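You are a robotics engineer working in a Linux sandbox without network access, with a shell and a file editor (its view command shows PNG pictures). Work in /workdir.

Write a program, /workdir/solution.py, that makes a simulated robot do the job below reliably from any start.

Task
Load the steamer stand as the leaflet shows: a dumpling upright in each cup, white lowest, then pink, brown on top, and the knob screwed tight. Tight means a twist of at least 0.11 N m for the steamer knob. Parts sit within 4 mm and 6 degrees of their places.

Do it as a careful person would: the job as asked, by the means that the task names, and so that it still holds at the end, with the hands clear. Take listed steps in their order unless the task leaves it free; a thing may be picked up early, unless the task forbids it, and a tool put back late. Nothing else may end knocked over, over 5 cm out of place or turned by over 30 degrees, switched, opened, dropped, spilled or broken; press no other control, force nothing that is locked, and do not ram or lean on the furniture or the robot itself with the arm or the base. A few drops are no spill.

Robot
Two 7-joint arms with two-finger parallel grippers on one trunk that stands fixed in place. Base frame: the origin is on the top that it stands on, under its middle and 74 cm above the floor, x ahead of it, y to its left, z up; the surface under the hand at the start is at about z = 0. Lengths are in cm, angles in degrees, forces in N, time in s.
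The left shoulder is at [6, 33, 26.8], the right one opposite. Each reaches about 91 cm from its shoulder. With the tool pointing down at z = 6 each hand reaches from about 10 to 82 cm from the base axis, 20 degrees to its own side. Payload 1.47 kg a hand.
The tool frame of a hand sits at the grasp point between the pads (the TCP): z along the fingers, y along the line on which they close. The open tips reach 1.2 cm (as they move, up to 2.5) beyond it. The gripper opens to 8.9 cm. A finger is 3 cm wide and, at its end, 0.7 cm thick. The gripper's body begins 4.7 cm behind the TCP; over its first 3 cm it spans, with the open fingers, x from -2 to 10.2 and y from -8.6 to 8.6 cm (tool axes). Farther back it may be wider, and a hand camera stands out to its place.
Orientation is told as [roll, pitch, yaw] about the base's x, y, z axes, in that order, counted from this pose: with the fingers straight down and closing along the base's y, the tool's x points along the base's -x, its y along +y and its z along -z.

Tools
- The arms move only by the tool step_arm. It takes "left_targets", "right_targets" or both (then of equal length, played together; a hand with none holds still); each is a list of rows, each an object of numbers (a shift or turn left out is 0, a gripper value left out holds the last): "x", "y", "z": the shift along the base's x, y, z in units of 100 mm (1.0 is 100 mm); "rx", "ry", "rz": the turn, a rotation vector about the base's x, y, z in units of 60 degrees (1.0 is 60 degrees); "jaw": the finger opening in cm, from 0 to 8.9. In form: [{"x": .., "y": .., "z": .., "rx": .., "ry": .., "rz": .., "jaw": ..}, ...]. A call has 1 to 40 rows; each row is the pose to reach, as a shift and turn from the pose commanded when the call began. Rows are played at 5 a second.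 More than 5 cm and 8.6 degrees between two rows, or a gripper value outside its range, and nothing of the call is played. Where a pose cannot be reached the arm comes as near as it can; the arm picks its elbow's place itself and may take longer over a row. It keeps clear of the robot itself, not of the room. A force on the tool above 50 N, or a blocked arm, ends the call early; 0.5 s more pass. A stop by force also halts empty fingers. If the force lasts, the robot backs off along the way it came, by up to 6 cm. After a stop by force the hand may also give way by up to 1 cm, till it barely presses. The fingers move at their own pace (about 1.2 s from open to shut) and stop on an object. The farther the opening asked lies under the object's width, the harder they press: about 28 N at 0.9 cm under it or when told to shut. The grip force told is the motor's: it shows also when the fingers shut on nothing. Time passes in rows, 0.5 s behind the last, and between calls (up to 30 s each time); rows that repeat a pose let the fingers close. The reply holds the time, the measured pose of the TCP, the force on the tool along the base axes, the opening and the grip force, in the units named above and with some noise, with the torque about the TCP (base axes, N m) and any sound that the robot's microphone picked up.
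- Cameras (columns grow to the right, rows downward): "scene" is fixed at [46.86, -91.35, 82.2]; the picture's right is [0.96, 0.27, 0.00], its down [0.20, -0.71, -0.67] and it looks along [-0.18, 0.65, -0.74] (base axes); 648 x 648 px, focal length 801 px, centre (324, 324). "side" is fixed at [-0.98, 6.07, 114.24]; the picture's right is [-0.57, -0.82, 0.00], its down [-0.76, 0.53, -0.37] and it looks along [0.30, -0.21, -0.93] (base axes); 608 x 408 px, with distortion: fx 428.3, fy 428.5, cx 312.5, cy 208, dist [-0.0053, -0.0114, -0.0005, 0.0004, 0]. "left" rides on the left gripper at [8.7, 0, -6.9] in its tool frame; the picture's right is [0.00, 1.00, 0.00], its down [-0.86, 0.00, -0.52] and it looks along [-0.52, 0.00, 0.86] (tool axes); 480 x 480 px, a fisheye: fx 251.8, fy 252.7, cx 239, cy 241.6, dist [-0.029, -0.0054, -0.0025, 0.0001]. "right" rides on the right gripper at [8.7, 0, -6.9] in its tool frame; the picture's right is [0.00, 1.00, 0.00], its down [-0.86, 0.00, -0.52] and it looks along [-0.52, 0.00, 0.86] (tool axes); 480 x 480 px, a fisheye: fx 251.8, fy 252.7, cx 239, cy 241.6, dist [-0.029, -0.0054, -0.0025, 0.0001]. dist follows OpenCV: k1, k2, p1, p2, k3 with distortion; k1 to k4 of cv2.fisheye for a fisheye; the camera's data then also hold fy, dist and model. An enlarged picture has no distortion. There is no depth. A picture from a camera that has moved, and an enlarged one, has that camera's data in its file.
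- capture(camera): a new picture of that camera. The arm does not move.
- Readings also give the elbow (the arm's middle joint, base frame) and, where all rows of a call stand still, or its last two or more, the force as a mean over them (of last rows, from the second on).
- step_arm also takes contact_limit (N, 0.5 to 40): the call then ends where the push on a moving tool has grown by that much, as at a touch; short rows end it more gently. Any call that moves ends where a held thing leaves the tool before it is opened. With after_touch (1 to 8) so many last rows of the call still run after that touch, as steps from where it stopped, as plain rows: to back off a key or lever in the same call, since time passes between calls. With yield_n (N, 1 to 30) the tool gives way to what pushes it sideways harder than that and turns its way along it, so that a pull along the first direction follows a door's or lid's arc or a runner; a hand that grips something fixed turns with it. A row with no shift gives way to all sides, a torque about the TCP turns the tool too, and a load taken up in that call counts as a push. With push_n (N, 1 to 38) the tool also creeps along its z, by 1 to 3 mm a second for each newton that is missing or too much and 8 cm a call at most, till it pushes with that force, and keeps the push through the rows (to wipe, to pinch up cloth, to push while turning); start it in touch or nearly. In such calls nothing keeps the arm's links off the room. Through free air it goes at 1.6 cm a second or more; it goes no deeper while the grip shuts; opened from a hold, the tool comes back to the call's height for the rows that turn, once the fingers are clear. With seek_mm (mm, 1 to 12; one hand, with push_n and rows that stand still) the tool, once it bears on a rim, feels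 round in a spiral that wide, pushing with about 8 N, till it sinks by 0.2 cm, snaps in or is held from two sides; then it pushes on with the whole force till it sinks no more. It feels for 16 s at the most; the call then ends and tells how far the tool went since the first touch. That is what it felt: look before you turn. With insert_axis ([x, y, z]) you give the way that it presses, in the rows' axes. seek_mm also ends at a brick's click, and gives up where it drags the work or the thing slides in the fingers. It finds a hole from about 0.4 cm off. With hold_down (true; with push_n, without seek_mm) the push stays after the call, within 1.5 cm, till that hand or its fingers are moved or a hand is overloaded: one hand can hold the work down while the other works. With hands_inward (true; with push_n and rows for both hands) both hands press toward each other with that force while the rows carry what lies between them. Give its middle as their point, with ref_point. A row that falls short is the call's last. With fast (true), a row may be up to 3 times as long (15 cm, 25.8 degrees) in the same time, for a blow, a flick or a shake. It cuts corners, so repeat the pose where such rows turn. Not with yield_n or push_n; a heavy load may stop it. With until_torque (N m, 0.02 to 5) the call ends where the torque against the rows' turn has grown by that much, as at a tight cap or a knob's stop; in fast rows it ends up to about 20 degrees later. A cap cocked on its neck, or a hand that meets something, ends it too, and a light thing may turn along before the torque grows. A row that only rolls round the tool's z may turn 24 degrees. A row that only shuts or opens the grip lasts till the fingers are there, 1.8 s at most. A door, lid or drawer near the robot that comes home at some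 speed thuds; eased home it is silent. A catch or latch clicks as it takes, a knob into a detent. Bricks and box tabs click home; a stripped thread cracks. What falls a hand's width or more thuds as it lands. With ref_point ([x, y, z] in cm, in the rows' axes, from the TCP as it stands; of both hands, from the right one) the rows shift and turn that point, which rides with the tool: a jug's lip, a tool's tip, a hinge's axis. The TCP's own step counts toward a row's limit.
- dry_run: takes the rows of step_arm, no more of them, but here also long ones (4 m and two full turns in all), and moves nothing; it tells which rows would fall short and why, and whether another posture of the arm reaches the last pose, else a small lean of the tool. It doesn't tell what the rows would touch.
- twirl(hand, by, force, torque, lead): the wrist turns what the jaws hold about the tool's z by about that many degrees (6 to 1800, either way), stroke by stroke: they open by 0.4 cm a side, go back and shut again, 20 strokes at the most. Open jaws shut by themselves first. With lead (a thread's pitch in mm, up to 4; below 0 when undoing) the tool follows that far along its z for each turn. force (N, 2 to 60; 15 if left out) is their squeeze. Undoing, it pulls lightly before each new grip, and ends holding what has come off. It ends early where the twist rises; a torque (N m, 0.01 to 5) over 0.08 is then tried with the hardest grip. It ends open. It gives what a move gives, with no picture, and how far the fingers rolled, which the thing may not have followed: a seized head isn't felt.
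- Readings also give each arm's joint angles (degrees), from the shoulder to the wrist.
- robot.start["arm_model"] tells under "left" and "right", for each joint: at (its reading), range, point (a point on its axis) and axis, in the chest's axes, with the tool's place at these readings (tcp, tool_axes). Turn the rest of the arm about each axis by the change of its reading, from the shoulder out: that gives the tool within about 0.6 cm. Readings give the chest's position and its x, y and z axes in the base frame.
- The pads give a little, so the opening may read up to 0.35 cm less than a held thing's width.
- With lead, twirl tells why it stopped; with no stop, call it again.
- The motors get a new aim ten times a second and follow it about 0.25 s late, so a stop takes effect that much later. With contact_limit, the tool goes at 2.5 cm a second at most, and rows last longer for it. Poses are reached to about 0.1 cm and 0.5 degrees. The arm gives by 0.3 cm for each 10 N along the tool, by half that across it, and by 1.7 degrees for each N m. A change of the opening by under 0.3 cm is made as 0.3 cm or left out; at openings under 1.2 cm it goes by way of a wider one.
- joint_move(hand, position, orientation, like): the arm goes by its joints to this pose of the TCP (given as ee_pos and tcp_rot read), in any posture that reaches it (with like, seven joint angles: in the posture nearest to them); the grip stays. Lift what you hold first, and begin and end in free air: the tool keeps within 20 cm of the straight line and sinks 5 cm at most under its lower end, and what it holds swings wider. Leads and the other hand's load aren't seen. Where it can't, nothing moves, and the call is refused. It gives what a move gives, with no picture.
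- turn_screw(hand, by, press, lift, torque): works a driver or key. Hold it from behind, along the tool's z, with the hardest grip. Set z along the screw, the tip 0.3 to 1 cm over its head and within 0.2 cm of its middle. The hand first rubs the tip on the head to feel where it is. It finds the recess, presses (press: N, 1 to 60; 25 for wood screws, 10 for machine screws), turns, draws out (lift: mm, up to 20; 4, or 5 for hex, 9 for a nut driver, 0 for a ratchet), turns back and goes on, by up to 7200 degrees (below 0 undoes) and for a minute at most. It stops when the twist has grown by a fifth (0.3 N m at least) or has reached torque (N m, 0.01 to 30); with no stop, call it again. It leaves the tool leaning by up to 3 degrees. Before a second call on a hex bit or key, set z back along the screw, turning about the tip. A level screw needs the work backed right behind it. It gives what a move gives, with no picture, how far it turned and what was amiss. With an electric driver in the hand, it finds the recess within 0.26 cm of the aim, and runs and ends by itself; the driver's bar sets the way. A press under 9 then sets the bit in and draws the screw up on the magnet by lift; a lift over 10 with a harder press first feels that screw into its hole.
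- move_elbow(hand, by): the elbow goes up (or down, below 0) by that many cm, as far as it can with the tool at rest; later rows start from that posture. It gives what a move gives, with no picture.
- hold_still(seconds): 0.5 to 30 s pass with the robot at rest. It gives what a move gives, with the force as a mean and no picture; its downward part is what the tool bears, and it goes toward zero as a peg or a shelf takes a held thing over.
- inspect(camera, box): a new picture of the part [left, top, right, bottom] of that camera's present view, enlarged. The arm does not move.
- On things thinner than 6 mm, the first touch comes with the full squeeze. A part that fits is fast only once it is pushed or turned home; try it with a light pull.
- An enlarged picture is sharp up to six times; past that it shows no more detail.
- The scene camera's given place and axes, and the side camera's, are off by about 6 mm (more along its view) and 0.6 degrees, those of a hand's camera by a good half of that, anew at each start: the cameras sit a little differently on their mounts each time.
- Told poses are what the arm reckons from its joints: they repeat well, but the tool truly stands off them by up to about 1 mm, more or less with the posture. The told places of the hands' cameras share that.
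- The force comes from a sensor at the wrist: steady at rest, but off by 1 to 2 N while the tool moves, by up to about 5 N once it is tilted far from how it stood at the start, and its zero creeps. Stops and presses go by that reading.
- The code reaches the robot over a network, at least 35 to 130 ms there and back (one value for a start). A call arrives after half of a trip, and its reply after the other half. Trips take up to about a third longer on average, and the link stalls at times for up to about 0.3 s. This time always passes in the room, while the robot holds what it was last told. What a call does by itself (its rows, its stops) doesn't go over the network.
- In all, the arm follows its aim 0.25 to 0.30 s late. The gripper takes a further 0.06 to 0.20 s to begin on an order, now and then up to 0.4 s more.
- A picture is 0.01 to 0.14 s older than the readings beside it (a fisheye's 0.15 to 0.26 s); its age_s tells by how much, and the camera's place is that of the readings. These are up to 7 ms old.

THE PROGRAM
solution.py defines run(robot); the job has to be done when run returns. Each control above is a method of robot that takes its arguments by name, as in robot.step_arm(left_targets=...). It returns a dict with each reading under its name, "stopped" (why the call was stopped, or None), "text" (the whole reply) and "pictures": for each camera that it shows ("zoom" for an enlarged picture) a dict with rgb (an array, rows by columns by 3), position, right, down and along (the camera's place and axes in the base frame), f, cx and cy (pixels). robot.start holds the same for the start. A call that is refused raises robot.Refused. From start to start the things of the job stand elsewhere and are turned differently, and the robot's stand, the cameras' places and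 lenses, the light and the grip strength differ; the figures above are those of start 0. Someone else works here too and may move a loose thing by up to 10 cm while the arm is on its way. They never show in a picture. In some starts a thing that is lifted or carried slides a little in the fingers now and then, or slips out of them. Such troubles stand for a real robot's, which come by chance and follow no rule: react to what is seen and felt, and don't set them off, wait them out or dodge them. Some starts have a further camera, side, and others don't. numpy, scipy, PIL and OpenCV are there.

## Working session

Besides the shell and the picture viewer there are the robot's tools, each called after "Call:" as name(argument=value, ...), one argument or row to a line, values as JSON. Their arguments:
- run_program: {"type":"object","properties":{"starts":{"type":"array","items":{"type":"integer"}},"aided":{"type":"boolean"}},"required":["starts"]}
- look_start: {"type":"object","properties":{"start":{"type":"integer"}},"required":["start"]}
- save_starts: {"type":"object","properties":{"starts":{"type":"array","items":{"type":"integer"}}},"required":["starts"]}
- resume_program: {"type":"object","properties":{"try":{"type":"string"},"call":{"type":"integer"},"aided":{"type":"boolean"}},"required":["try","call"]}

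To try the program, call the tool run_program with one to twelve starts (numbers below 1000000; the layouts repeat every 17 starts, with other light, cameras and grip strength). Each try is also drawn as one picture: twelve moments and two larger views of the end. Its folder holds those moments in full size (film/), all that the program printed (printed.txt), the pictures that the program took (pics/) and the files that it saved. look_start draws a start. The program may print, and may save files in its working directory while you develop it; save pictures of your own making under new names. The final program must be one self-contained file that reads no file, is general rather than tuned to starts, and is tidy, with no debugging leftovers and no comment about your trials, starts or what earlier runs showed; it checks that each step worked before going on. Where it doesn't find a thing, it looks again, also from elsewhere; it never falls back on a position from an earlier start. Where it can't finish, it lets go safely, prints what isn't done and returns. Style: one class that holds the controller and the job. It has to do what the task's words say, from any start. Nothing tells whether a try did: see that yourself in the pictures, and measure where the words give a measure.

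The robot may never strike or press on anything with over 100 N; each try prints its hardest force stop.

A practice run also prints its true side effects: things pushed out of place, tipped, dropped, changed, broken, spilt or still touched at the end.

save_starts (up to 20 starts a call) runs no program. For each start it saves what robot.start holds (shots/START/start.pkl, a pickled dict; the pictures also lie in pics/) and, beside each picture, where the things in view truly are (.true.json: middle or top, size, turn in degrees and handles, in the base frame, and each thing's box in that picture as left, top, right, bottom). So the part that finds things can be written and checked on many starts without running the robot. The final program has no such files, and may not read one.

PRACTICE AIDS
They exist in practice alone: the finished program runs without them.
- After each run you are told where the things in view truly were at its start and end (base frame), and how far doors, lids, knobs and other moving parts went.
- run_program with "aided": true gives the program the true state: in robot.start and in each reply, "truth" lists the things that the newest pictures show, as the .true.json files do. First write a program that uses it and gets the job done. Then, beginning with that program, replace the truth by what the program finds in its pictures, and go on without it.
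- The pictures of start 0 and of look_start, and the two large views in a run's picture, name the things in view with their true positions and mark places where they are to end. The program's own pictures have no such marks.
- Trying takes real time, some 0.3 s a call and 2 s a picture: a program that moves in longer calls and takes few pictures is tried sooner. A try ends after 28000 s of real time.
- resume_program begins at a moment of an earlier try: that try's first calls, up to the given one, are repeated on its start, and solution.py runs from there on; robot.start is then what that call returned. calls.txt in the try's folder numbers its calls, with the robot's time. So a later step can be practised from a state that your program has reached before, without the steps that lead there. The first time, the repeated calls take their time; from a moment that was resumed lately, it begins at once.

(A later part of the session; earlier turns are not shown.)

```bash
cd /workdir && ls && ls dev src && wc -l src/* && cat src/10_head.py src/20_vision.py src/30_class.py
```

```text
dev
pics
runs
shots
solution.py
src
src_old
start0
dev:
aid.py
base.py
build.sh
dbg.py
e1.py
e10.py
e2.py
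e3.py
e4.py
e5.py
e6.py
e7.py
e8.py
e9.py
fake.py
kin.py
lib.py
m1.png
m2.png
m3.png
montage.py
mount0.pkl
mount1.pkl
mount10.pkl
mount12.pkl
mount2.pkl
mount3.pkl
mount4.pkl
mount5.pkl
mount6.pkl
mount7.pkl
mount8.pkl
mount9.pkl
old_job.py
show.py
sub.py
t1.py
t10.py
t11.py
t12.py
t13.py
t14.py
t2.py
t3.py
t4.py
t5.py
t6.py
t7.py
t8.py
t9.py
v1.py
v10.py
v2.py
v3.py
v4.py
v5.py
v6.py
v7.py
v8.py
v9.py
vo.py
world.py

src:
10_head.py
20_vision.py
30_class.py
40_kin.py
50_plan.py
60_move.py
70_look.py
80_map.py
90_job.py
  154 src/10_head.py
  161 src/20_vision.py
   24 src/30_class.py
  107 src/40_kin.py
  186 src/50_plan.py
   96 src/60_move.py
  170 src/70_look.py
  129 src/80_map.py
  281 src/90_job.py
 1308 total
"""Load the steamer stand: three plates, four dumplings on each, then the knob.

Lengths are in cm and angles in degrees, in the robot's base frame. The right arm does the work
and its hand camera does the looking; the left arm keeps out of the way.
"""
import cv2
import numpy as np
from scipy.optimize import least_squares
from scipy.spatial.transform import Rotation

UP = np.array([0.0, 0.0, 1.0])
TOOL_DOWN = np.diag([-1.0, 1.0, -1.0])

# The parts. Heights count from a part's foot; profiles are rows of (height, radius).
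FOOT_RADIUS, FOOT_TOP, COLLAR_TOP, ROD_RADIUS, ROD_TOP = 6.2, 0.35, 1.2, 0.3, 16.2
PLATE_RADIUS, DECK, HUB_RADIUS, HUB_TOP = 7.8, 1.4, 0.9, 4.6
CUP_CIRCLE, CUP_RADIUS, CUP_FLOOR = 4.7, 2.7, 0.2
DUMPLING = np.array([(0.0, 1.13), (0.33, 1.56), (0.85, 1.74), (1.55, 1.73), (2.3, 1.32), (2.93, 0.58), (3.5, 0.08)])
KNOB = np.array([(0.0, 0.9), (0.55, 0.9), (0.97, 1.5), (2.2, 1.5), (2.6, 1.2)])
COLOURS = ("white", "pink", "brown")
PROFILES = {"white": DUMPLING, "pink": DUMPLING, "brown": DUMPLING, "knob": KNOB}
# Finger openings: to come round a thing, to hold it, to let it go, and the range that it holds them at.
JAWS = {"plate": (3.6, 0.0, 3.2, (1.3, 2.1)), "stand": (3.0, 0.0, 3.0, (0.2, 1.0)), "knob": (4.4, 0.0, 4.0, (2.3, 3.4)),
        **{colour: (4.6, 2.9, 3.8, (2.7, 3.6)) for colour in COLOURS}}
AZIMUTHS = np.arange(0, 360, 10.0)

# Colours are logarithmic (brightness, red - green, yellow - blue) and count from the table's.
OPPONENT = np.array([[1, 1, 1], [4, -4, 0], [2, 2, -4]], np.float32).T / 3
TONES = {"white": (0.13, -0.06, -0.1), "pink": (-0.33, 0.72, -0.06), "brown": (-0.8, 0.28, 0.14),
         "knob": (-0.8, -0.06, -0.2)}
TONE_SPREAD = np.array([0.3, 0.07, 0.05])

# The surroundings.
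TRAY_HALF, TRAY_CORNER, TRAY_RIM, TRAY_FLOOR = np.array([14.0, 10.5]), 2.0, (1.0, 1.4), 0.4
LEAFLET_WIDTH, LEAFLET_RISE = 43.0, np.array([15.0, 0.0, 26.0])
COUNTER_TOP, COUNTER_SLAB, COUNTER_GAP = 16.7, 3.1, 2.0
MAST = [((-12, -3.5, 0), (8.5, 3.5, 12)), ((-60, -3, 0), (2.5, 3, 130))]
# The solid parts of an arm's base, as upright cylinders (ahead of its axis, radius, bottom, top).
PEDESTAL = np.array([(0, 6.4, -9, 3.3), (1.8, 6.4, 3.3, 8.9), (1.1, 6.0, 8.9, 20), (-7, 3.5, -9, 8)])
MAP_PITCH = 0.2
PARKED = np.array([-35.0, -30, 0, 120, 0, 90, 0])

# Arm links as rows of balls, with all joints at zero, from the shoulder:
# (link, first centre, last centre, first radius, last radius, count).
LINKS = [
    (0, (0, 0, -24), (0, 0, -13), 5.9, 5.8, 5),
    (0, (0, 0, -30), (0, 0, -30), 7.4, 7.4, 1),
    (0, (-7, 0, -22), (-7, 0, -22), 3.5, 3.5, 1),
    (1, (0, 0, -10), (0, 0, 0), 4.8, 5.2, 4),
    (2, (0, 7.5, 0), (0, 7, 13), 5.0, 4.8, 4),
    (2, (0, 2, 13.5), (0, 0, 18), 5.0, 4.9, 2),
    (3, (0, 0, 21), (5.25, 0, 29.3), 4.9, 5.2, 3),
    (4, (5.25, -7, 29.3), (-2.5, -6, 39), 4.6, 4.6, 4),
    (4, (-2.5, -1, 41), (-2.5, 0, 46), 4.8, 4.6, 2),
    (5, (-2.5, 0, 49), (-2.5, -6, 56), 4.5, 3.6, 3),
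    (5, (-2.5, -6.5, 59.5), (-2.5, -5.5, 63.55), 3.4, 4.2, 2),
    (6, (-2.5, 0, 63.55), (-10.1, 0, 62), 4.6, 4.8, 3),
    (6, (-10.1, 0, 65), (-10.1, 0, 71), 4.2, 4.0, 3),
]
# Hand body, side box, camera and its bracket as rows of balls in the tool frame.
HAND_BODY = [
    ((0.3, -3, -6.9), (0.3, 3, -6.9), 2.5, 2.5, 4),
    ((-1.5, -4, -5.3), (-1.5, 4, -5.3), 0.6, 0.6, 7),
    ((0.3, -2.3, -10), (0.3, 2.3, -10), 3.1, 3.1, 3),
    ((0, -1.4, -13.5), (0, 1.4, -13.5), 3.8, 3.8, 2),
    ((0, -4.3, -16.5), (0, -4.3, -16.5), 1.4, 1.4, 1),
    ((-4.9, -2, -8.8), (-4.9, 2, -8.8), 0.9, 0.9, 5),
    ((-4.7, -1.6, -11.1), (-4.7, 1.6, -11.1), 1.3, 1.3, 3),
    ((4.2, 0, -11.9), (7.4, 0, -9.7), 0.9, 0.9, 4),
    ((9.2, 0, -8.2), (9.2, 0, -8.2), 2.2, 2.2, 1),
]


def unit(v):
    v = np.asarray(v, float)
    return v / np.maximum(np.linalg.norm(v, axis=-1, keepdims=True), 1e-12)


def turn(axis, degrees):
    """Rotation matrices about base axis 0, 1 or 2."""
    a = np.radians(np.asarray(degrees, float))
    i, j = (axis + 1) % 3, (axis + 2) % 3
    m = np.zeros(a.shape + (3, 3))
    m[..., axis, axis] = 1
    m[..., i, i] = m[..., j, j] = np.cos(a)
    m[..., j, i] = np.sin(a)
    m[..., i, j] = -np.sin(a)
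    return m


def spun(vector):
    """Rotation matrix of a rotation vector."""
    return Rotation.from_rotvec(vector, degrees=True).as_matrix()


def heading(v):
    return np.degrees(np.arctan2(v[1], v[0]))


def tilt_of(rot):
    return np.degrees(np.arccos(np.clip(rot[..., 2, 2], -1, 1)))


def apart(a, b):
    """Distance of two points as seen from above."""
    return np.hypot(a[0] - b[0], a[1] - b[1])


def leaning(azimuth, tilt):
    """Tool pointing down, its camera toward azimuth, the hand leaning that way by tilt."""
    return turn(2, np.asarray(azimuth) - 180) @ turn(1, -np.asarray(tilt)) @ TOOL_DOWN


def wrap(angle, period=360.0):
    return (angle + period / 2) % period - period / 2


def ring(radius, angles, z=0.0):
    a = np.radians(np.asarray(angles, float))
    return np.stack([radius * np.cos(a), radius * np.sin(a), z + 0 * a], -1)


def balls(first, last, r_first, r_last, count):
    return np.linspace([*first, r_first], [*last, r_last], count)


def outside(side, above):
    """Distance from a prism, given the distances beyond its side and beyond its ends."""
    return np.hypot(np.maximum(side, 0), np.maximum(above, 0)) + np.minimum(np.maximum(side, above), 0)


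def crowding(gap, plenty):
    """Cost of a gap: none when it is plenty, forbidding when there is none."""
    return 2 * np.clip(1 - gap / plenty, 0, 1) ** 2 + 99 * (gap < 0)


def fingertip(opening):
    """How far the fingertips reach beyond the TCP at this opening."""
    return -3.0 + np.sqrt(5.5 ** 2 - (opening / 2 - 0.9) ** 2)


def hand_balls(opening):
    """Balls (x, y, z, radius) that cover the hand, in the tool frame."""
    tip, rows = fingertip(opening), [balls(*row) for row in HAND_BODY]
    for s in (-1, 1):
        pad, back = s * (opening / 2 + 0.35), s * (opening / 2 + 0.75)
        rows += [balls((-1.25, pad, tip - 0.35), (1.25, pad, tip - 0.35), 0.38, 0.38, 5),
                 balls((-1.25, pad, tip - 1.2), (-1.25, pad, tip - 3.5), 0.4, 0.4, 3),
                 balls((1.25, pad, tip - 1.2), (1.25, pad, tip - 3.5), 0.4, 0.4, 3),
                 balls((0, back, tip - 1.5), (0, back, tip - 3.5), 0.8, 0.8, 3),
                 balls((0, back + s * 0.3, tip - 4.8), (0, back + s * 3.2, tip - 7.5), 1.4, 1.2, 3)]
    return np.vstack(rows)


def grid(xs, ys, pitch, z=0.0):
    x, y = np.meshgrid(np.arange(*xs, pitch), np.arange(*ys, pitch), indexing="ij")
    return np.dstack([x, y, z + 0 * x])


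def circles(*rows):
    """Points and tangents of level circles (x, y, z, radius, count)."""
    points = [ring(r, np.arange(n) * 360 / n, z) + [x, y, 0] for x, y, z, r, n in rows]
    return np.vstack(points), np.vstack([ring(1, np.arange(n) * 360 / n + 90) for *_, n in rows])


def lines(*rows):
    """Points and tangents of straight lines (start, run, count)."""
    points = [np.linspace(start, np.add(start, run), n) for start, run, n in rows]
    return np.vstack(points), np.vstack([np.tile(unit(run), (n, 1)) for _, run, n in rows])


MAP = grid((-6, 74), (-90, 42), MAP_PITCH)
CUPS = ring(CUP_CIRCLE, [0, 90, 180, 270], CUP_FLOOR)
HOLES = np.vstack([ring(r, np.arange(4) * 90 + a, DECK) for r, a in ((5.0, 45), (6.4, 37.5), (6.4, 52.5))])
EDGES = {
    "plate": circles((0, 0, DECK, PLATE_RADIUS - 0.07, 72), *[(x, y, DECK, CUP_RADIUS, 24) for x, y, _ in CUPS],
                     *[(*hole, 0.19, 6) for hole in HOLES], (0, 0, HUB_TOP, 0.87, 12), (0, 0, HUB_TOP, 0.34, 8)),
    "stand": circles((0, 0, FOOT_TOP, FOOT_RADIUS, 90)),
    "leaflet": lines(((0, 0, 0), (0, LEAFLET_WIDTH, 0), 24), ((0, 0, 0), LEAFLET_RISE, 16),
                     ((0, LEAFLET_WIDTH, 0), LEAFLET_RISE, 16)),
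    "counter": lines(((0, 0, COUNTER_TOP), (50, 0, 0), 20), ((0, 0, COUNTER_TOP - COUNTER_SLAB), (50, 0, 0), 10),
                     ((0, COUNTER_GAP, 0), (50, 0, 0), 10), ((0, 0, COUNTER_TOP), (0, -25, 0), 16)),
}


def outline(kind, foot, rot, eye, count=48):
    """Points and tangents of the edges that a thing shows to an eye."""
    if kind in EDGES:
        points, tangents = EDGES[kind]
        return foot + points @ rot.T, tangents @ rot.T
    heights, radii = PROFILES[kind].T
    axis = rot[:, 2]
    sight = unit(foot + 1.4 * axis - eye)
    sideways = unit(np.cross(sight, [0.6, 0.8, 0.03]))
    tangents = ring(1, np.arange(count) * 360 / count)[:, :2] @ [sideways, np.cross(sight, sideways)]
    for _ in range(2):
        normals = unit(np.cross(tangents, sight))
        rise = normals @ axis
        level = np.sqrt(np.maximum(1 - rise ** 2, 1e-6))
        k = (rise[:, None] * heights + level[:, None] * radii).argmax(1)
        points = foot + heights[k, None] * axis + (radii[k] / level)[:, None] * (normals - rise[:, None] * axis)
        sight = points - eye
    return points, tangents


def body_balls(kind, foot, rot):
    """Balls (x, y, z, radius) that roughly fill a thing."""
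    if kind == "plate":
        local = np.vstack([np.c_[ring(r, np.arange(n) * 360 / n, 0.8), np.full(n, 0.95)]
                           for r, n in ((6.9, 26), (5.2, 20), (3.5, 13), (1.8, 7))] + [balls((0, 0, 2.3), (0, 0, 3.9), 0.95, 0.95, 3)])
    elif kind == "stand":
        local = balls((0, 0, 2), (0, 0, ROD_TOP), 0.4, 0.4, 20)
    else:
        local = np.array([[0, 0, 1.4, 1.9]])
    return np.c_[local[:, :3] @ rot.T + foot, local[:, 3]]


def project(view, points):
    """Pixels of base-frame points in a view."""
    x, y, z = np.moveaxis((points - view["place"]) @ view["axes"].T, -1, 0)
    if view["fisheye"] is None:
        scale = 1 / np.maximum(z, 1e-3)
    else:
        off = np.hypot(x, y) + 1e-9
        angle = np.arctan2(off, z)
        scale = angle * np.polyval([*view["fisheye"][::-1], 1], np.minimum(angle, 1.4) ** 2) / off
    return np.stack([x * scale, y * scale], -1) * view["focal"] + view["centre"]


def in_picture(view, points):
    pixels, size = project(view, points), np.array(view["rgb"].shape[1::-1])
    inside = ((pixels > 3) & (pixels < size - 4)).all(-1) & ((points - view["place"]) @ view["axes"][2] > 1)
    if view["fisheye"] is None:
        return inside
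    return inside & (np.linalg.norm(pixels - size / 2, axis=-1) < 0.53 * size[0])


def sample(image, pixels):
    """Image values at an array of pixels."""
    flat = pixels.reshape(-1, pixels.shape[-2], 2).astype(np.float32)
    values = cv2.remap(image, flat, None, cv2.INTER_LINEAR, borderMode=cv2.BORDER_REPLICATE)
    return values.reshape(pixels.shape[:-1] + image.shape[2:])


def tones(rgb):
    return np.log(rgb.astype(np.float32) + 15) @ OPPONENT


def edge_field(tone):
    """Colour gradients as doubled-angle vectors: their energy, and their direction freed of contrast."""
    tone = cv2.GaussianBlur(tone, (0, 0), 1.0)
    gx, gy = cv2.Sobel(tone, -1, 1, 0, scale=0.125), cv2.Sobel(tone, -1, 0, 1, scale=0.125)
    energy = (gx ** 2 + gy ** 2).sum(2)
    field = np.dstack([(gx ** 2 - gy ** 2).sum(2), 2 * (gx * gy).sum(2)])
    grain = max(6 * float(np.quantile(energy, 0.3)), 2e-5)
    return dict(energy=field / grain, direction=field / (energy + grain)[..., None])


def edge_normals(view, points, tangents):
    pixels = project(view, points)
    along = unit(project(view, points + 0.02 * tangents) - pixels)
    return pixels, along[..., ::-1] * [1, -1]


def across(field, pixels, normals):
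    """How much of a doubled-angle field, at pixels, lies along the normals."""
    values = sample(field, pixels)
    return values[..., 0] * (normals[..., 0] ** 2 - normals[..., 1] ** 2) + values[..., 1] * 2 * normals.prod(-1)


def agreement(view, points, tangents):
    """From -1 to 1: whether the picture has an edge along each tangent."""
    return across(view["direction"], *edge_normals(view, points, tangents))


def nearest_edges(view, points, tangents, reach):
    """For each point, the picture's likeliest edge within reach: its pixel, normal per cm and weight."""
    pixels, normals = edge_normals(view, points, tangents)
    scale = np.linalg.norm(project(view, points + 0.02 * view["axes"][0]) - pixels, axis=1) / 0.02
    span = np.clip(reach * np.median(scale), 2.5, 40)
    steps = np.arange(-np.ceil(span * 2), np.ceil(span * 2) + 1) / 2
    probes = pixels[:, None] + steps[:, None] * normals[:, None]
    strength = np.sqrt(np.maximum(across(view["energy"], probes, normals[:, None]), 0))
    before, peak, after = strength[:, :-2], strength[:, 1:-1], strength[:, 2:]
    clean = np.maximum(across(view["direction"], probes, normals[:, None]), 0)[:, 1:-1]
    merit = (peak > before) * (peak >= after) * clean * peak / (peak + 4) * np.exp(-(steps[1:-1] / span) ** 2)
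    best = np.arange(len(points)), merit.argmax(1)
    bend = np.maximum(2 * peak[best] - before[best] - after[best], 1e-6)
    offset = steps[1:-1][best[1]] + np.clip((after[best] - before[best]) / bend, -1, 1) / 4
    return pixels + offset[:, None] * normals, normals / scale[:, None], np.sqrt(merit[best])


def match(field, points, tangents):
    """For each cell of a map's direction field, the mean agreement with a level outline centred there."""
    half = int(abs(points[:, :2]).max() / MAP_PITCH) + 2
    kernel = np.zeros((2 * half + 1, 2 * half + 1, 2), np.float32)
    cells = np.rint(points[:, :2] / MAP_PITCH).astype(int) + half
    x, y = tangents[:, :2].T
    np.add.at(kernel, tuple(cells.T), np.c_[x * x - y * y, -2 * x * y] / len(points))
    return sum(cv2.filter2D(field[..., k], -1, kernel[..., k], borderType=cv2.BORDER_CONSTANT) for k in (0, 1))


def peaks(score, apart, least):
    """Cells of a map that score highest within apart cm, best first."""
    size = 2 * int(apart / MAP_PITCH) + 1
    cells = np.argwhere((cv2.dilate(score, np.ones((size, size))) == score) & (score > least))
    return sorted(map(tuple, cells), key=lambda cell: -score[cell])


def likeness(tone):
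    """The kind of small thing that a colour is nearest to, and how far off it is."""
    off = {kind: np.linalg.norm((tone - usual) / TONE_SPREAD) for kind, usual in TONES.items()}
    return min(off, key=off.get), min(off.values())


class Setback(Exception):
    """A step did not work out; the job looks again and tries anew."""


class Steamer:
    """Controller of both arms, and the job.

    A thing is a dict of its kind, the place of its foot and its axes (rot). Those on the stand
    have a tier, and the one in the fingers has its foot and axes in the tool frame (in_hand).
    """

    def __init__(self, robot):
        self.robot, self.state, self.hand = robot, dict(robot.start), "right"
        self.rng = np.random.default_rng(0)
        self.arm = {hand: self.read_arm_model(hand) for hand in ("left", "right")}
        self.mount = np.zeros(6)
        self.wide = self.as_view(robot.start["pictures"][self.hand])
        self.things, self.plates = [], []
        self.stand = self.held = self.tray = self.leaflet = self.border = None
        # Until the room is mapped, the hand keeps high and away from the far wall.
        self.blocks = MAST + [((73, -300, 0), (200, 300, 200)), ((48, -300, 44), (200, -63, 200)),
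                              ((60, -300, 0), (200, 300, 27))]
        self.clutter = 17.0
```

```bash
cd /workdir && cat src/40_kin.py src/50_plan.py src/60_move.py
```

```text
    # ------------------------------------------------------------------ kinematics

    def read_arm_model(self, hand):
        """Joint places and axes with all joints at zero, and the links' balls."""
        model = self.robot.start["arm_model"][hand]
        chest = np.array(self.robot.start["chest position"])
        points = np.array(model["point"] + [model["tcp"]]) + chest
        axes, tool = unit(model["axis"]), np.array(model["tool_axes"]).T
        for j in range(6, -1, -1):
            back = Rotation.from_rotvec(-axes[j] * model["at"][j], degrees=True).as_matrix()
            points[j + 1:] = (points[j + 1:] - points[j]) @ back.T + points[j]
            axes[j + 1:] = axes[j + 1:] @ back.T
            tool = back @ tool
        about = np.abs(axes).argmax(1)
        origins = np.vstack([points[0], points[:7]])
        rows = [(link, balls(*row) + [*(points[0] - origins[link]), 0]) for link, *row in LINKS]
        limits = np.array(model["range"], float)
        limits[5, 0] = 0
        return dict(points=points, about=about, sign=np.sign(axes[range(7), about]), tool=np.round(tool),
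                    limits=limits, balls=np.vstack([b for _, b in rows]),
                    link=np.concatenate([[link] * len(b) for link, b in rows]))

    def frames(self, hand, q):
        """Axes and origins of the base, the seven links and the tool for postures q."""
        arm, q = self.arm[hand], np.atleast_2d(q)
        axes, origin = np.empty((len(q), 9, 3, 3)), np.empty((len(q), 9, 3))
        axes[:, 0], origin[:, :2] = np.eye(3), arm["points"][0]
        for j in range(7):
            axes[:, j + 1] = axes[:, j] @ turn(arm["about"][j], arm["sign"][j] * q[:, j])
            origin[:, j + 2] = origin[:, j + 1] + axes[:, j + 1] @ (arm["points"][j + 1] - arm["points"][j])
        axes[:, 8] = axes[:, 7] @ arm["tool"]
        return axes, origin

    def tool_at(self, hand, q):
        axes, origin = self.frames(hand, q)
        return origin[:, 8], axes[:, 8]

    def jacobian(self, hand, axes, origin):
        arm = self.arm[hand]
        spin = np.stack([axes[:, j, :, arm["about"][j]] * arm["sign"][j] for j in range(7)], 1)
        shift = np.cross(spin, origin[:, 8:] - origin[:, 1:8]) / 30
        return np.concatenate([shift, spin], 2).transpose(0, 2, 1)

    def postures(self, hand, places, rots, step=8.0):
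        """Closed-form postures for tool poses, sampled over the last joint: (pose index, joints)."""
        arm = self.arm[hand]
        pts, last = arm["points"], np.arange(-168, 168.1, step)
        upper, fore = pts[3] - pts[0], pts[4] - pts[3]
        places, rots = np.reshape(places, (-1, 3)), np.reshape(rots, (-1, 3, 3))
        index, q7 = np.repeat(np.arange(len(places)), len(last)), np.tile(last, len(places))
        r6 = rots[index] @ arm["tool"].T @ turn(2, -q7)
        wrist = places[index] - pts[0] - r6 @ (pts[7] - pts[4])
        bend = ((wrist ** 2).sum(1) - upper @ upper - fore @ fore) / (2 * np.sqrt((upper @ upper) * (fore @ fore)))
        q4 = np.degrees(np.arccos(np.clip(bend, -1, 1)) + np.arctan2(upper[0], upper[2]) - np.arctan2(fore[0], fore[2]))
        elbow = turn(1, q4)
        w, w3, f3 = unit(wrist), unit(upper + elbow @ fore), elbow[:, :, 2]
        along, n3 = (w3 * f3).sum(1), unit(np.cross(w3, f3))
        # The forearm lies on a cone about the line to the wrist, square to the sixth axis.
        lean = (r6[:, :, 1] * w).sum(1)
        u = unit(r6[:, :, 1] - w * lean[:, None])
        cos = -along * lean / np.sqrt(np.maximum((1 - along ** 2) * (1 - lean ** 2), 1e-12))
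        sin = np.sqrt(np.maximum(1 - cos ** 2, 0))
        valid, found = (abs(bend) < 1) & (abs(cos) < 1), []
        for side in (-1, 1):
            n = np.cross(w, u * cos[:, None] + side * np.cross(w, u) * sin[:, None])
            r3 = np.stack([w, n, np.cross(w, n)], 2) @ np.stack([w3, n3, np.cross(w3, n3)], 1)
            rest = (r3 @ elbow).transpose(0, 2, 1) @ r6
            q1, q3, q5, q6 = np.degrees(np.arctan2(
                [r3[:, 1, 2], r3[:, 2, 1], -rest[:, 0, 1], -rest[:, 2, 0]],
                [r3[:, 0, 2], -r3[:, 2, 0], rest[:, 1, 1], rest[:, 2, 2]]))
            q2 = np.degrees(np.arccos(np.clip(r3[:, 2, 2], -1, 1)))
            found += [np.c_[q1, q2, q3, q4, q5, q6, q7], np.c_[wrap(q1 + 180), -q2, wrap(q3 + 180), q4, q5, q6, q7]]
        q = np.vstack(found) * arm["sign"]
        keep = np.tile(valid, 4) & (self.joint_room(hand, q) > 0)
        return np.tile(index, 4)[keep], q[keep]

    def joint_room(self, hand, q):
        """Degrees left before a joint comes near its stop."""
        limits = self.arm[hand]["limits"]
        return np.minimum(q - limits[:, 0], limits[:, 1] - q).min(-1) - 5

    def follow(self, hand, q, shift, steps):
        """Postures that the arm passes through when the tool is shifted along a line."""
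        q = np.array(np.atleast_2d(q), float)
        start, rot = self.tool_at(hand, q)
        trail, off = [q], np.zeros(len(q))
        for k in range(1, steps + 1):
            for _ in range(3):
                axes, origin = self.frames(hand, q)
                miss = np.c_[(start + np.asarray(shift) * k / steps - origin[:, 8]) / 30,
                             np.cross(axes[:, 8], rot, axis=1).sum(2) / 2]
                jac = self.jacobian(hand, axes, origin)
                gain = np.linalg.solve(jac @ jac.transpose(0, 2, 1) + 1e-4 * np.eye(6), miss[..., None])
                q = q + np.degrees(jac.transpose(0, 2, 1) @ gain)[..., 0]
            off = np.maximum(off, np.linalg.norm(miss, axis=1) * 30)
            trail.append(q)
        return np.stack(trail, 1), off < 0.1

    def awkwardness(self, hand, q):
        """Cost of postures: a low elbow, joints near their stops, nearness to a singularity."""
        axes, origin = self.frames(hand, q)
        jac = self.jacobian(hand, axes, origin)
        agility = np.sqrt(np.maximum(np.linalg.eigvalsh(jac @ jac.transpose(0, 2, 1))[:, 0], 0))
        return (np.maximum(45 - origin[:, 4, 2], 0) / 12 + np.maximum(15 - self.joint_room(hand, q), 0) / 15
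                + np.maximum(0.22 - agility, 0) * 15 + (abs(q[:, 2]) + abs(q[:, 4])) / 200)


    # ------------------------------------------------------------------ keeping clear

    def posts(self, skip):
        """What stands on the table, as upright cylinders (x, y, radius, top)."""
        rows = [(0.0, 0.0, 5.5, 8.0)]
        for thing in self.things:
            if any(thing is other for other in (*skip, self.held)):
                continue
            x, y, z = thing["place"]
            if thing["kind"] == "plate":
                rows += [(x, y, PLATE_RADIUS, z + DECK), (x, y, HUB_RADIUS, z + HUB_TOP)]
            elif thing["kind"] == "stand":
                rows += [(x, y, FOOT_RADIUS, 0.6), (x, y, ROD_RADIUS, ROD_TOP)]
            else:
                height, radius = PROFILES[thing["kind"]].max(0)
                rows.append((x, y, radius, z + height))
        return np.array(rows)

    def gap_to_room(self, p):
        """Distance of points from the furniture, the leaflet and the robot's mast."""
        gap = np.full(p.shape[:-1], 99.0)
        for low, high in self.blocks:
            out = np.maximum(np.asarray(low) - p, p - np.asarray(high))
            gap = np.minimum(gap, np.linalg.norm(np.maximum(out, 0), axis=-1) + np.minimum(out.max(-1), 0))
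        if self.leaflet is None:
            return gap
        corner, axes = self.leaflet
        x, y, z = np.moveaxis((p - corner) @ axes, -1, 0)
        face = np.maximum((z * LEAFLET_RISE[0] - x * LEAFLET_RISE[2]) / np.linalg.norm(LEAFLET_RISE), z - LEAFLET_RISE[2])
        return np.minimum(gap, outside(np.maximum(-y, y - LEAFLET_WIDTH), face) - 0.5)

    def gap_to_pedestal(self, p):
        """Distance of points from the base of the working arm."""
        x, y, z = np.moveaxis(p[..., None, :] - self.arm[self.hand]["points"][0] * [1, 1, 0], -1, 0)
        ahead, radius, bottom, top = PEDESTAL.T
        return outside(np.hypot(x - ahead, y) - radius, np.maximum(bottom - z, z - top)).min(-1)

    def gap_to_all(self, p, skip=()):
        return np.minimum(np.minimum(self.gap_to_things(p, skip), self.gap_to_room(p)), self.gap_to_pedestal(p))

    def elbow_room(self, spots, skip=()):
        """How far spots on the table lie from everything, as seen from above."""
        return np.minimum(self.gap_to_all(spots + 0.5 * UP, skip), self.gap_to_pedestal(spots + 5 * UP))

    def gap_to_things(self, p, skip=()):
        """Distance of points from the loose things and the tray's rim."""
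        gap = np.full(p.shape[:-1], 99.0)
        low = p[..., 2] < ROD_TOP + 9
        x, y, z = p[low].T
        posts = self.posts(skip)
        side = np.hypot(x[:, None] - posts[:, 0], y[:, None] - posts[:, 1]) - posts[:, 2]
        above = z[:, None] - posts[:, 3]
        if self.tray is not None:
            side = np.c_[side, abs(self.outside_tray(p[low]) + TRAY_RIM[0] / 2) - TRAY_RIM[0] / 2]
            above = np.c_[above, z - TRAY_RIM[1]]
        gap[low] = outside(side, above).min(1)
        return gap

    def outside_tray(self, p):
        centre, axes = self.tray
        out = abs((p - centre) @ axes)[..., :2] - TRAY_HALF + TRAY_CORNER
        return np.linalg.norm(np.maximum(out, 0), axis=-1) + np.minimum(out.max(-1), 0) - TRAY_CORNER

    def arm_balls(self, hand, q, tool):
        """Centres (postures, balls, 3), radii and links of the arm with the tool's balls."""
        axes, origin = self.frames(hand, q)
        link = np.r_[self.arm[hand]["link"], np.full(len(tool), 8)]
        local = np.vstack([self.arm[hand]["balls"], tool])
        return np.einsum("nbij,bj->nbi", axes[:, link], local[:, :3]) + origin[:, link], local[:, 3], link

    def arm_gap(self, hand, q, tool):
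        """Spare room of the arm's links from the room, and of links and tool from the robot itself."""
        p, r, link = self.arm_balls(hand, q, tool)

        def between(a, ra, b, rb):
            square = (a ** 2).sum(2)[:, :, None] + (b ** 2).sum(2)[:, None] - 2 * a @ b.transpose(0, 2, 1)
            return (np.sqrt(np.maximum(square, 0)) - ra[:, None] - rb).min((1, 2))

        limbs = (link >= 2) & (link < 8)
        near = np.minimum(np.minimum(self.gap_to_room(p[:, limbs]), self.gap_to_things(p[:, limbs])), p[:, limbs, 2] - 4)
        gaps = [(near - r[limbs]).min(1) - 1.5]
        for a, b in (((0, 1, 2), (5, 6, 7)), ((0,), (3, 4)), ((1, 2, 3, 4), (8,))):
            a, b = np.isin(link, a), np.isin(link, b)
            gaps.append(between(p[:, a], r[a], p[:, b], r[b]) - 0.5)
        wrist, camera = link == 5, (link == 8) & (np.r_[np.zeros(len(r) - len(tool)), tool[:, 0]] > 7)
        gaps.append(between(p[:, wrist], r[wrist], p[:, camera], r[camera]) - 0.5)
        other = "left" if hand == "right" else "right"
        po, ro, _ = self.arm_balls(other, self.joints(other), hand_balls(8.9))
        big, mine = ro > 1.1, (link >= 2) & (r > 0.85)
        gaps.append(between(p[:, mine], r[mine], po[:, big], ro[big]) - 3.0)
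        return np.min(gaps, 0)

    # ------------------------------------------------------------------ planning

    def stations(self, foot, offset, rots, rise, opening, kind, skip=(), slack=0.15):
        """Ways to bring the hand down from rise (a vector) until its point offset lies at foot, best first.

        Each way holds its cost, the tool's axes (one of rots) and the posture at its upper end.
        """
        hand, places = self.hand, foot - rots @ offset
        tool = hand_balls(opening)
        p = tool[:, :3] @ rots.transpose(0, 2, 1) + places[:, None]
        p = p[:, None] + np.array([0, 0.15, 0.35, 0.65, 1])[:, None, None] * rise
        snug = (self.gap_to_all(p, skip) - tool[:, 3]).min((1, 2))
        usable = np.flatnonzero(snug > slack)
        index, q = self.postures(hand, places[usable], rots[usable])
        if not len(q):
            return []
        index = usable[index]
        tool = np.vstack([tool, body_balls(kind, offset, rots[0].T)])
        cost = self.awkwardness(hand, q) + crowding(self.arm_gap(hand, q, tool[tool[:, 3] > 0.85]), 2.5)
        best = [k for i in usable for k in np.flatnonzero(index == i)[np.argsort(cost[index == i])[:4]] if cost[k] < 9]
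        if not best:
            return []
        trail, tracks = self.follow(hand, q[best], rise, 5)
        flat = trail.reshape(-1, 7)
        cost = (self.awkwardness(hand, flat) + crowding(self.arm_gap(hand, flat, tool), 2.5)
                + 99 * (self.joint_room(hand, flat) < 0)).reshape(len(best), -1).max(1)
        cost += 2 * crowding(snug[index[best]] - slack, 1.4) + 99 * ~tracks + abs(np.diff(trail, axis=1)).max((1, 2)) / 40
        return [dict(cost=cost[k], rot=rots[index[best[k]]], q=trail[k, -1], offset=offset, rise=rise)
                for k in np.argsort(cost) if cost[k] < 12]

    def travel_gap(self, hand, q, lean=180):
        """Spare room of arm, hand and load on their way over the table; the load may lean so far."""
        tool = hand_balls(self.opening(hand))
        tool = np.vstack([tool[tool[:, 3] > 0.75], [[0, s * (self.opening(hand) / 2 + 0.3), 1.2, 1.7] for s in (-1, 1)]])
        place, rot = self.tool_at(hand, q)
        gap = 99.0
        if self.held is not None and hand == self.hand:
            load = body_balls(self.held["kind"], *self.held["in_hand"])
            tool = np.vstack([tool, load[:26]])
            gap = lean - tilt_of(rot @ self.held["in_hand"][1])
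        p = tool[:, :3] @ rot.transpose(0, 2, 1) + place[:, None]
        near = np.minimum(self.gap_to_all(p), p[..., 2] - self.clutter)
        return np.minimum(np.minimum((near - tool[:, 3]).min(1) - 2.0, self.arm_gap(hand, q, tool) - 1.0), gap)

    def route(self, hand, start, goal, barred, lean):
        """A chain of postures from start to goal whose joint-wise legs are clear, or None.

        A tree of legs grows from each end until the two meet. Close to an end, the way may be as
        tight as it is there.
        """
        ends = np.array([start, goal])
        slack, spots = np.minimum(self.travel_gap(hand, ends) - 0.1, 0), self.tool_at(hand, ends)[0]

        def advance(a, b):
            """The part of the leg from a to b that is clear, from 0 to 1."""
            if any(abs(np.array([a, b]) - legs).max() < 3 for leg in barred for legs in (leg, leg[::-1])):
                return 0.0
            q = np.linspace(a, b, int(abs(b - a).max() / 2.0) + 3)
            for k in range(0, len(q), 24):
                away = np.linalg.norm(self.tool_at(hand, q[k:k + 24])[0][:, None] - spots, axis=2)
                tight = self.travel_gap(hand, q[k:k + 24], lean) < (slack * np.clip(1.5 - away / 8, 0, 1)).min(1)
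                if tight.any():
                    return max(k + tight.argmax() - 2, 0) / (len(q) - 1)
            return 1.0

        def nearest(tree, q):
            return min(tree, key=lambda chain: np.linalg.norm((chain[-1] - q) * [2, 2, 1.5, 1.5, 1, 1, 0.5]))

        trees, limits = [[[start]], [[goal]]], self.arm[hand]["limits"]
        for attempt in range(300):
            side = attempt % 2
            chain = trees[side][-1]
            if attempt:
                if attempt <= 8:
                    aim = self.follow(hand, chain[-1], 5 * UP, 2)[0][0, -1]
                else:
                    aim = self.rng.normal(ends[side] + self.rng.random() * (ends[1 - side] - ends[side]), self.rng.uniform(15, 60))
                    chain = nearest(trees[side], aim)
                aim = np.clip(aim, limits[:, 0] + 6, limits[:, 1] - 6)
                part = advance(chain[-1], aim)
                if part == 0:
                    continue
                chain = chain + [chain[-1] + part * (aim - chain[-1])]
                trees[side].append(chain)
            other = nearest(trees[1 - side], chain[-1]) if attempt > 8 else trees[1 - side][-1]
            if advance(chain[-1], other[-1]) == 1:
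                rest = (chain + other[::-1])[::1 - 2 * side]
                short = [rest.pop(0)]
                while rest:
                    k = next((k for k in range(len(rest) - 1, 0, -1) if advance(short[-1], rest[k]) == 1), 0)
                    short, rest = short + [rest[k]], rest[k + 1:]
                return short
        return None

    # ------------------------------------------------------------------ moving

    def call(self, name, **arguments):
        reply = getattr(self.robot, name)(**arguments)
        self.state.update(reply)
        return reply

    def joints(self, hand):
        return np.array(self.state[hand + "_joint angles"])

    def opening(self, hand):
        return self.state[hand + "_opening"]

    def pose(self, hand):
        rot = Rotation.from_euler("xyz", self.state[hand + "_tcp_rot"], degrees=True).as_matrix()
        return np.array(self.state[hand + "_ee_pos"]), rot @ TOOL_DOWN

    def travel(self, hand, goal):
        """Go to a posture by the joints, round whatever is in the way; False if there is no way."""
        barred = []
        while len(barred) < 4:
            chain = self.route(hand, self.joints(hand), goal, barred, 50)
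            if chain is None and self.held is not None:
                chain = self.route(hand, self.joints(hand), goal, barred, 180)
            if chain is None:
                break
            try:
                for leg in zip(chain, chain[1:]):
                    self.swing(hand, *leg)
                return True
            except self.robot.Refused:
                barred.append(np.array(leg))
        return False

    def travel_to_any(self, hand, q):
        """Go to the easiest of several postures."""
        if len(q):
            cost = (self.awkwardness(hand, q) + crowding(self.travel_gap(hand, q), 2.0)
                    + np.linalg.norm(q - self.joints(hand), axis=1) / 250)
            for k in np.argsort(cost)[:12:4]:
                if cost[k] < 6 and self.travel(hand, q[k]):
                    return
        raise Setback("the %s arm cannot get there" % hand)

    def swing(self, hand, start, goal):
        """One joint-wise leg, halved until the tool keeps near the straight line."""
        if abs(goal - start).max() < 0.5:
            return
        places, rots = self.tool_at(hand, np.linspace(start, goal, 13))
        if (np.linalg.norm(places - np.linspace(places[0], places[-1], 13), axis=1).max() > 14
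                or places[:, 2].min() < places[[0, -1], 2].min() - 3):
            self.swing(hand, start, (start + goal) / 2)
            self.swing(hand, (start + goal) / 2, goal)
            return
        angles = Rotation.from_matrix(rots[-1] @ TOOL_DOWN).as_euler("xyz", degrees=True)
        reply = self.call("joint_move", hand=hand, position=places[-1].tolist(), orientation=angles.tolist(),
                          like=goal.tolist())
        if reply["stopped"]:
            raise Setback("the %s arm was stopped: %s" % (hand, reply["stopped"]))

    def rows(self, shift, spin=(0, 0, 0), pace=2.0, rest=0):
        """Rows along a straight line, pace cm apart; spin is a rotation vector in degrees."""
        count = int(max(1, np.ceil(np.linalg.norm(shift) / pace), np.ceil(np.linalg.norm(spin) / 5)))
        count = min(count, 40 - rest)
        whole = np.r_[np.asarray(shift) / 10, np.asarray(spin) / 60]
        return [dict(zip(("x", "y", "z", "rx", "ry", "rz"), (whole * min(k / count, 1)).tolist()))
                for k in range(1, count + rest + 1)]

    def step(self, rows, **options):
        """Play rows with the working hand; True if the call ended early."""
        return bool(self.call("step_arm", **{self.hand + "_targets": rows}, **options)["stopped"])

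    def glide(self, place, rot=None, pace=2.0, rest=0, **options):
        """Move the working hand along a straight line to a pose; True if a touch that was asked for ended it."""
        here, facing = self.pose(self.hand)
        spin = np.zeros(3) if rot is None else Rotation.from_matrix(rot @ facing.T).as_rotvec(degrees=True)
        stopped = self.step(self.rows(place - here, spin, pace, rest), **options)
        if stopped and not options:
            raise Setback("the hand was stopped: " + self.state["stopped"])
        if not stopped and np.linalg.norm(self.pose(self.hand)[0] - place) > 0.6:
            raise Setback("the hand fell short of its aim")
        return stopped

    def shift(self, by, **options):
        return self.glide(self.pose(self.hand)[0] + by, **options)

    def set_jaw(self, opening):
        """Drive the fingers to an opening and wait until they are at rest."""
        for _ in range(8):
            before = self.opening(self.hand)
            if not self.step([{"jaw": float(opening)}]) and abs(self.opening(self.hand) - before) < 0.07:
                break

    def settle(self):
        self.call("hold_still", seconds=0.5)
```

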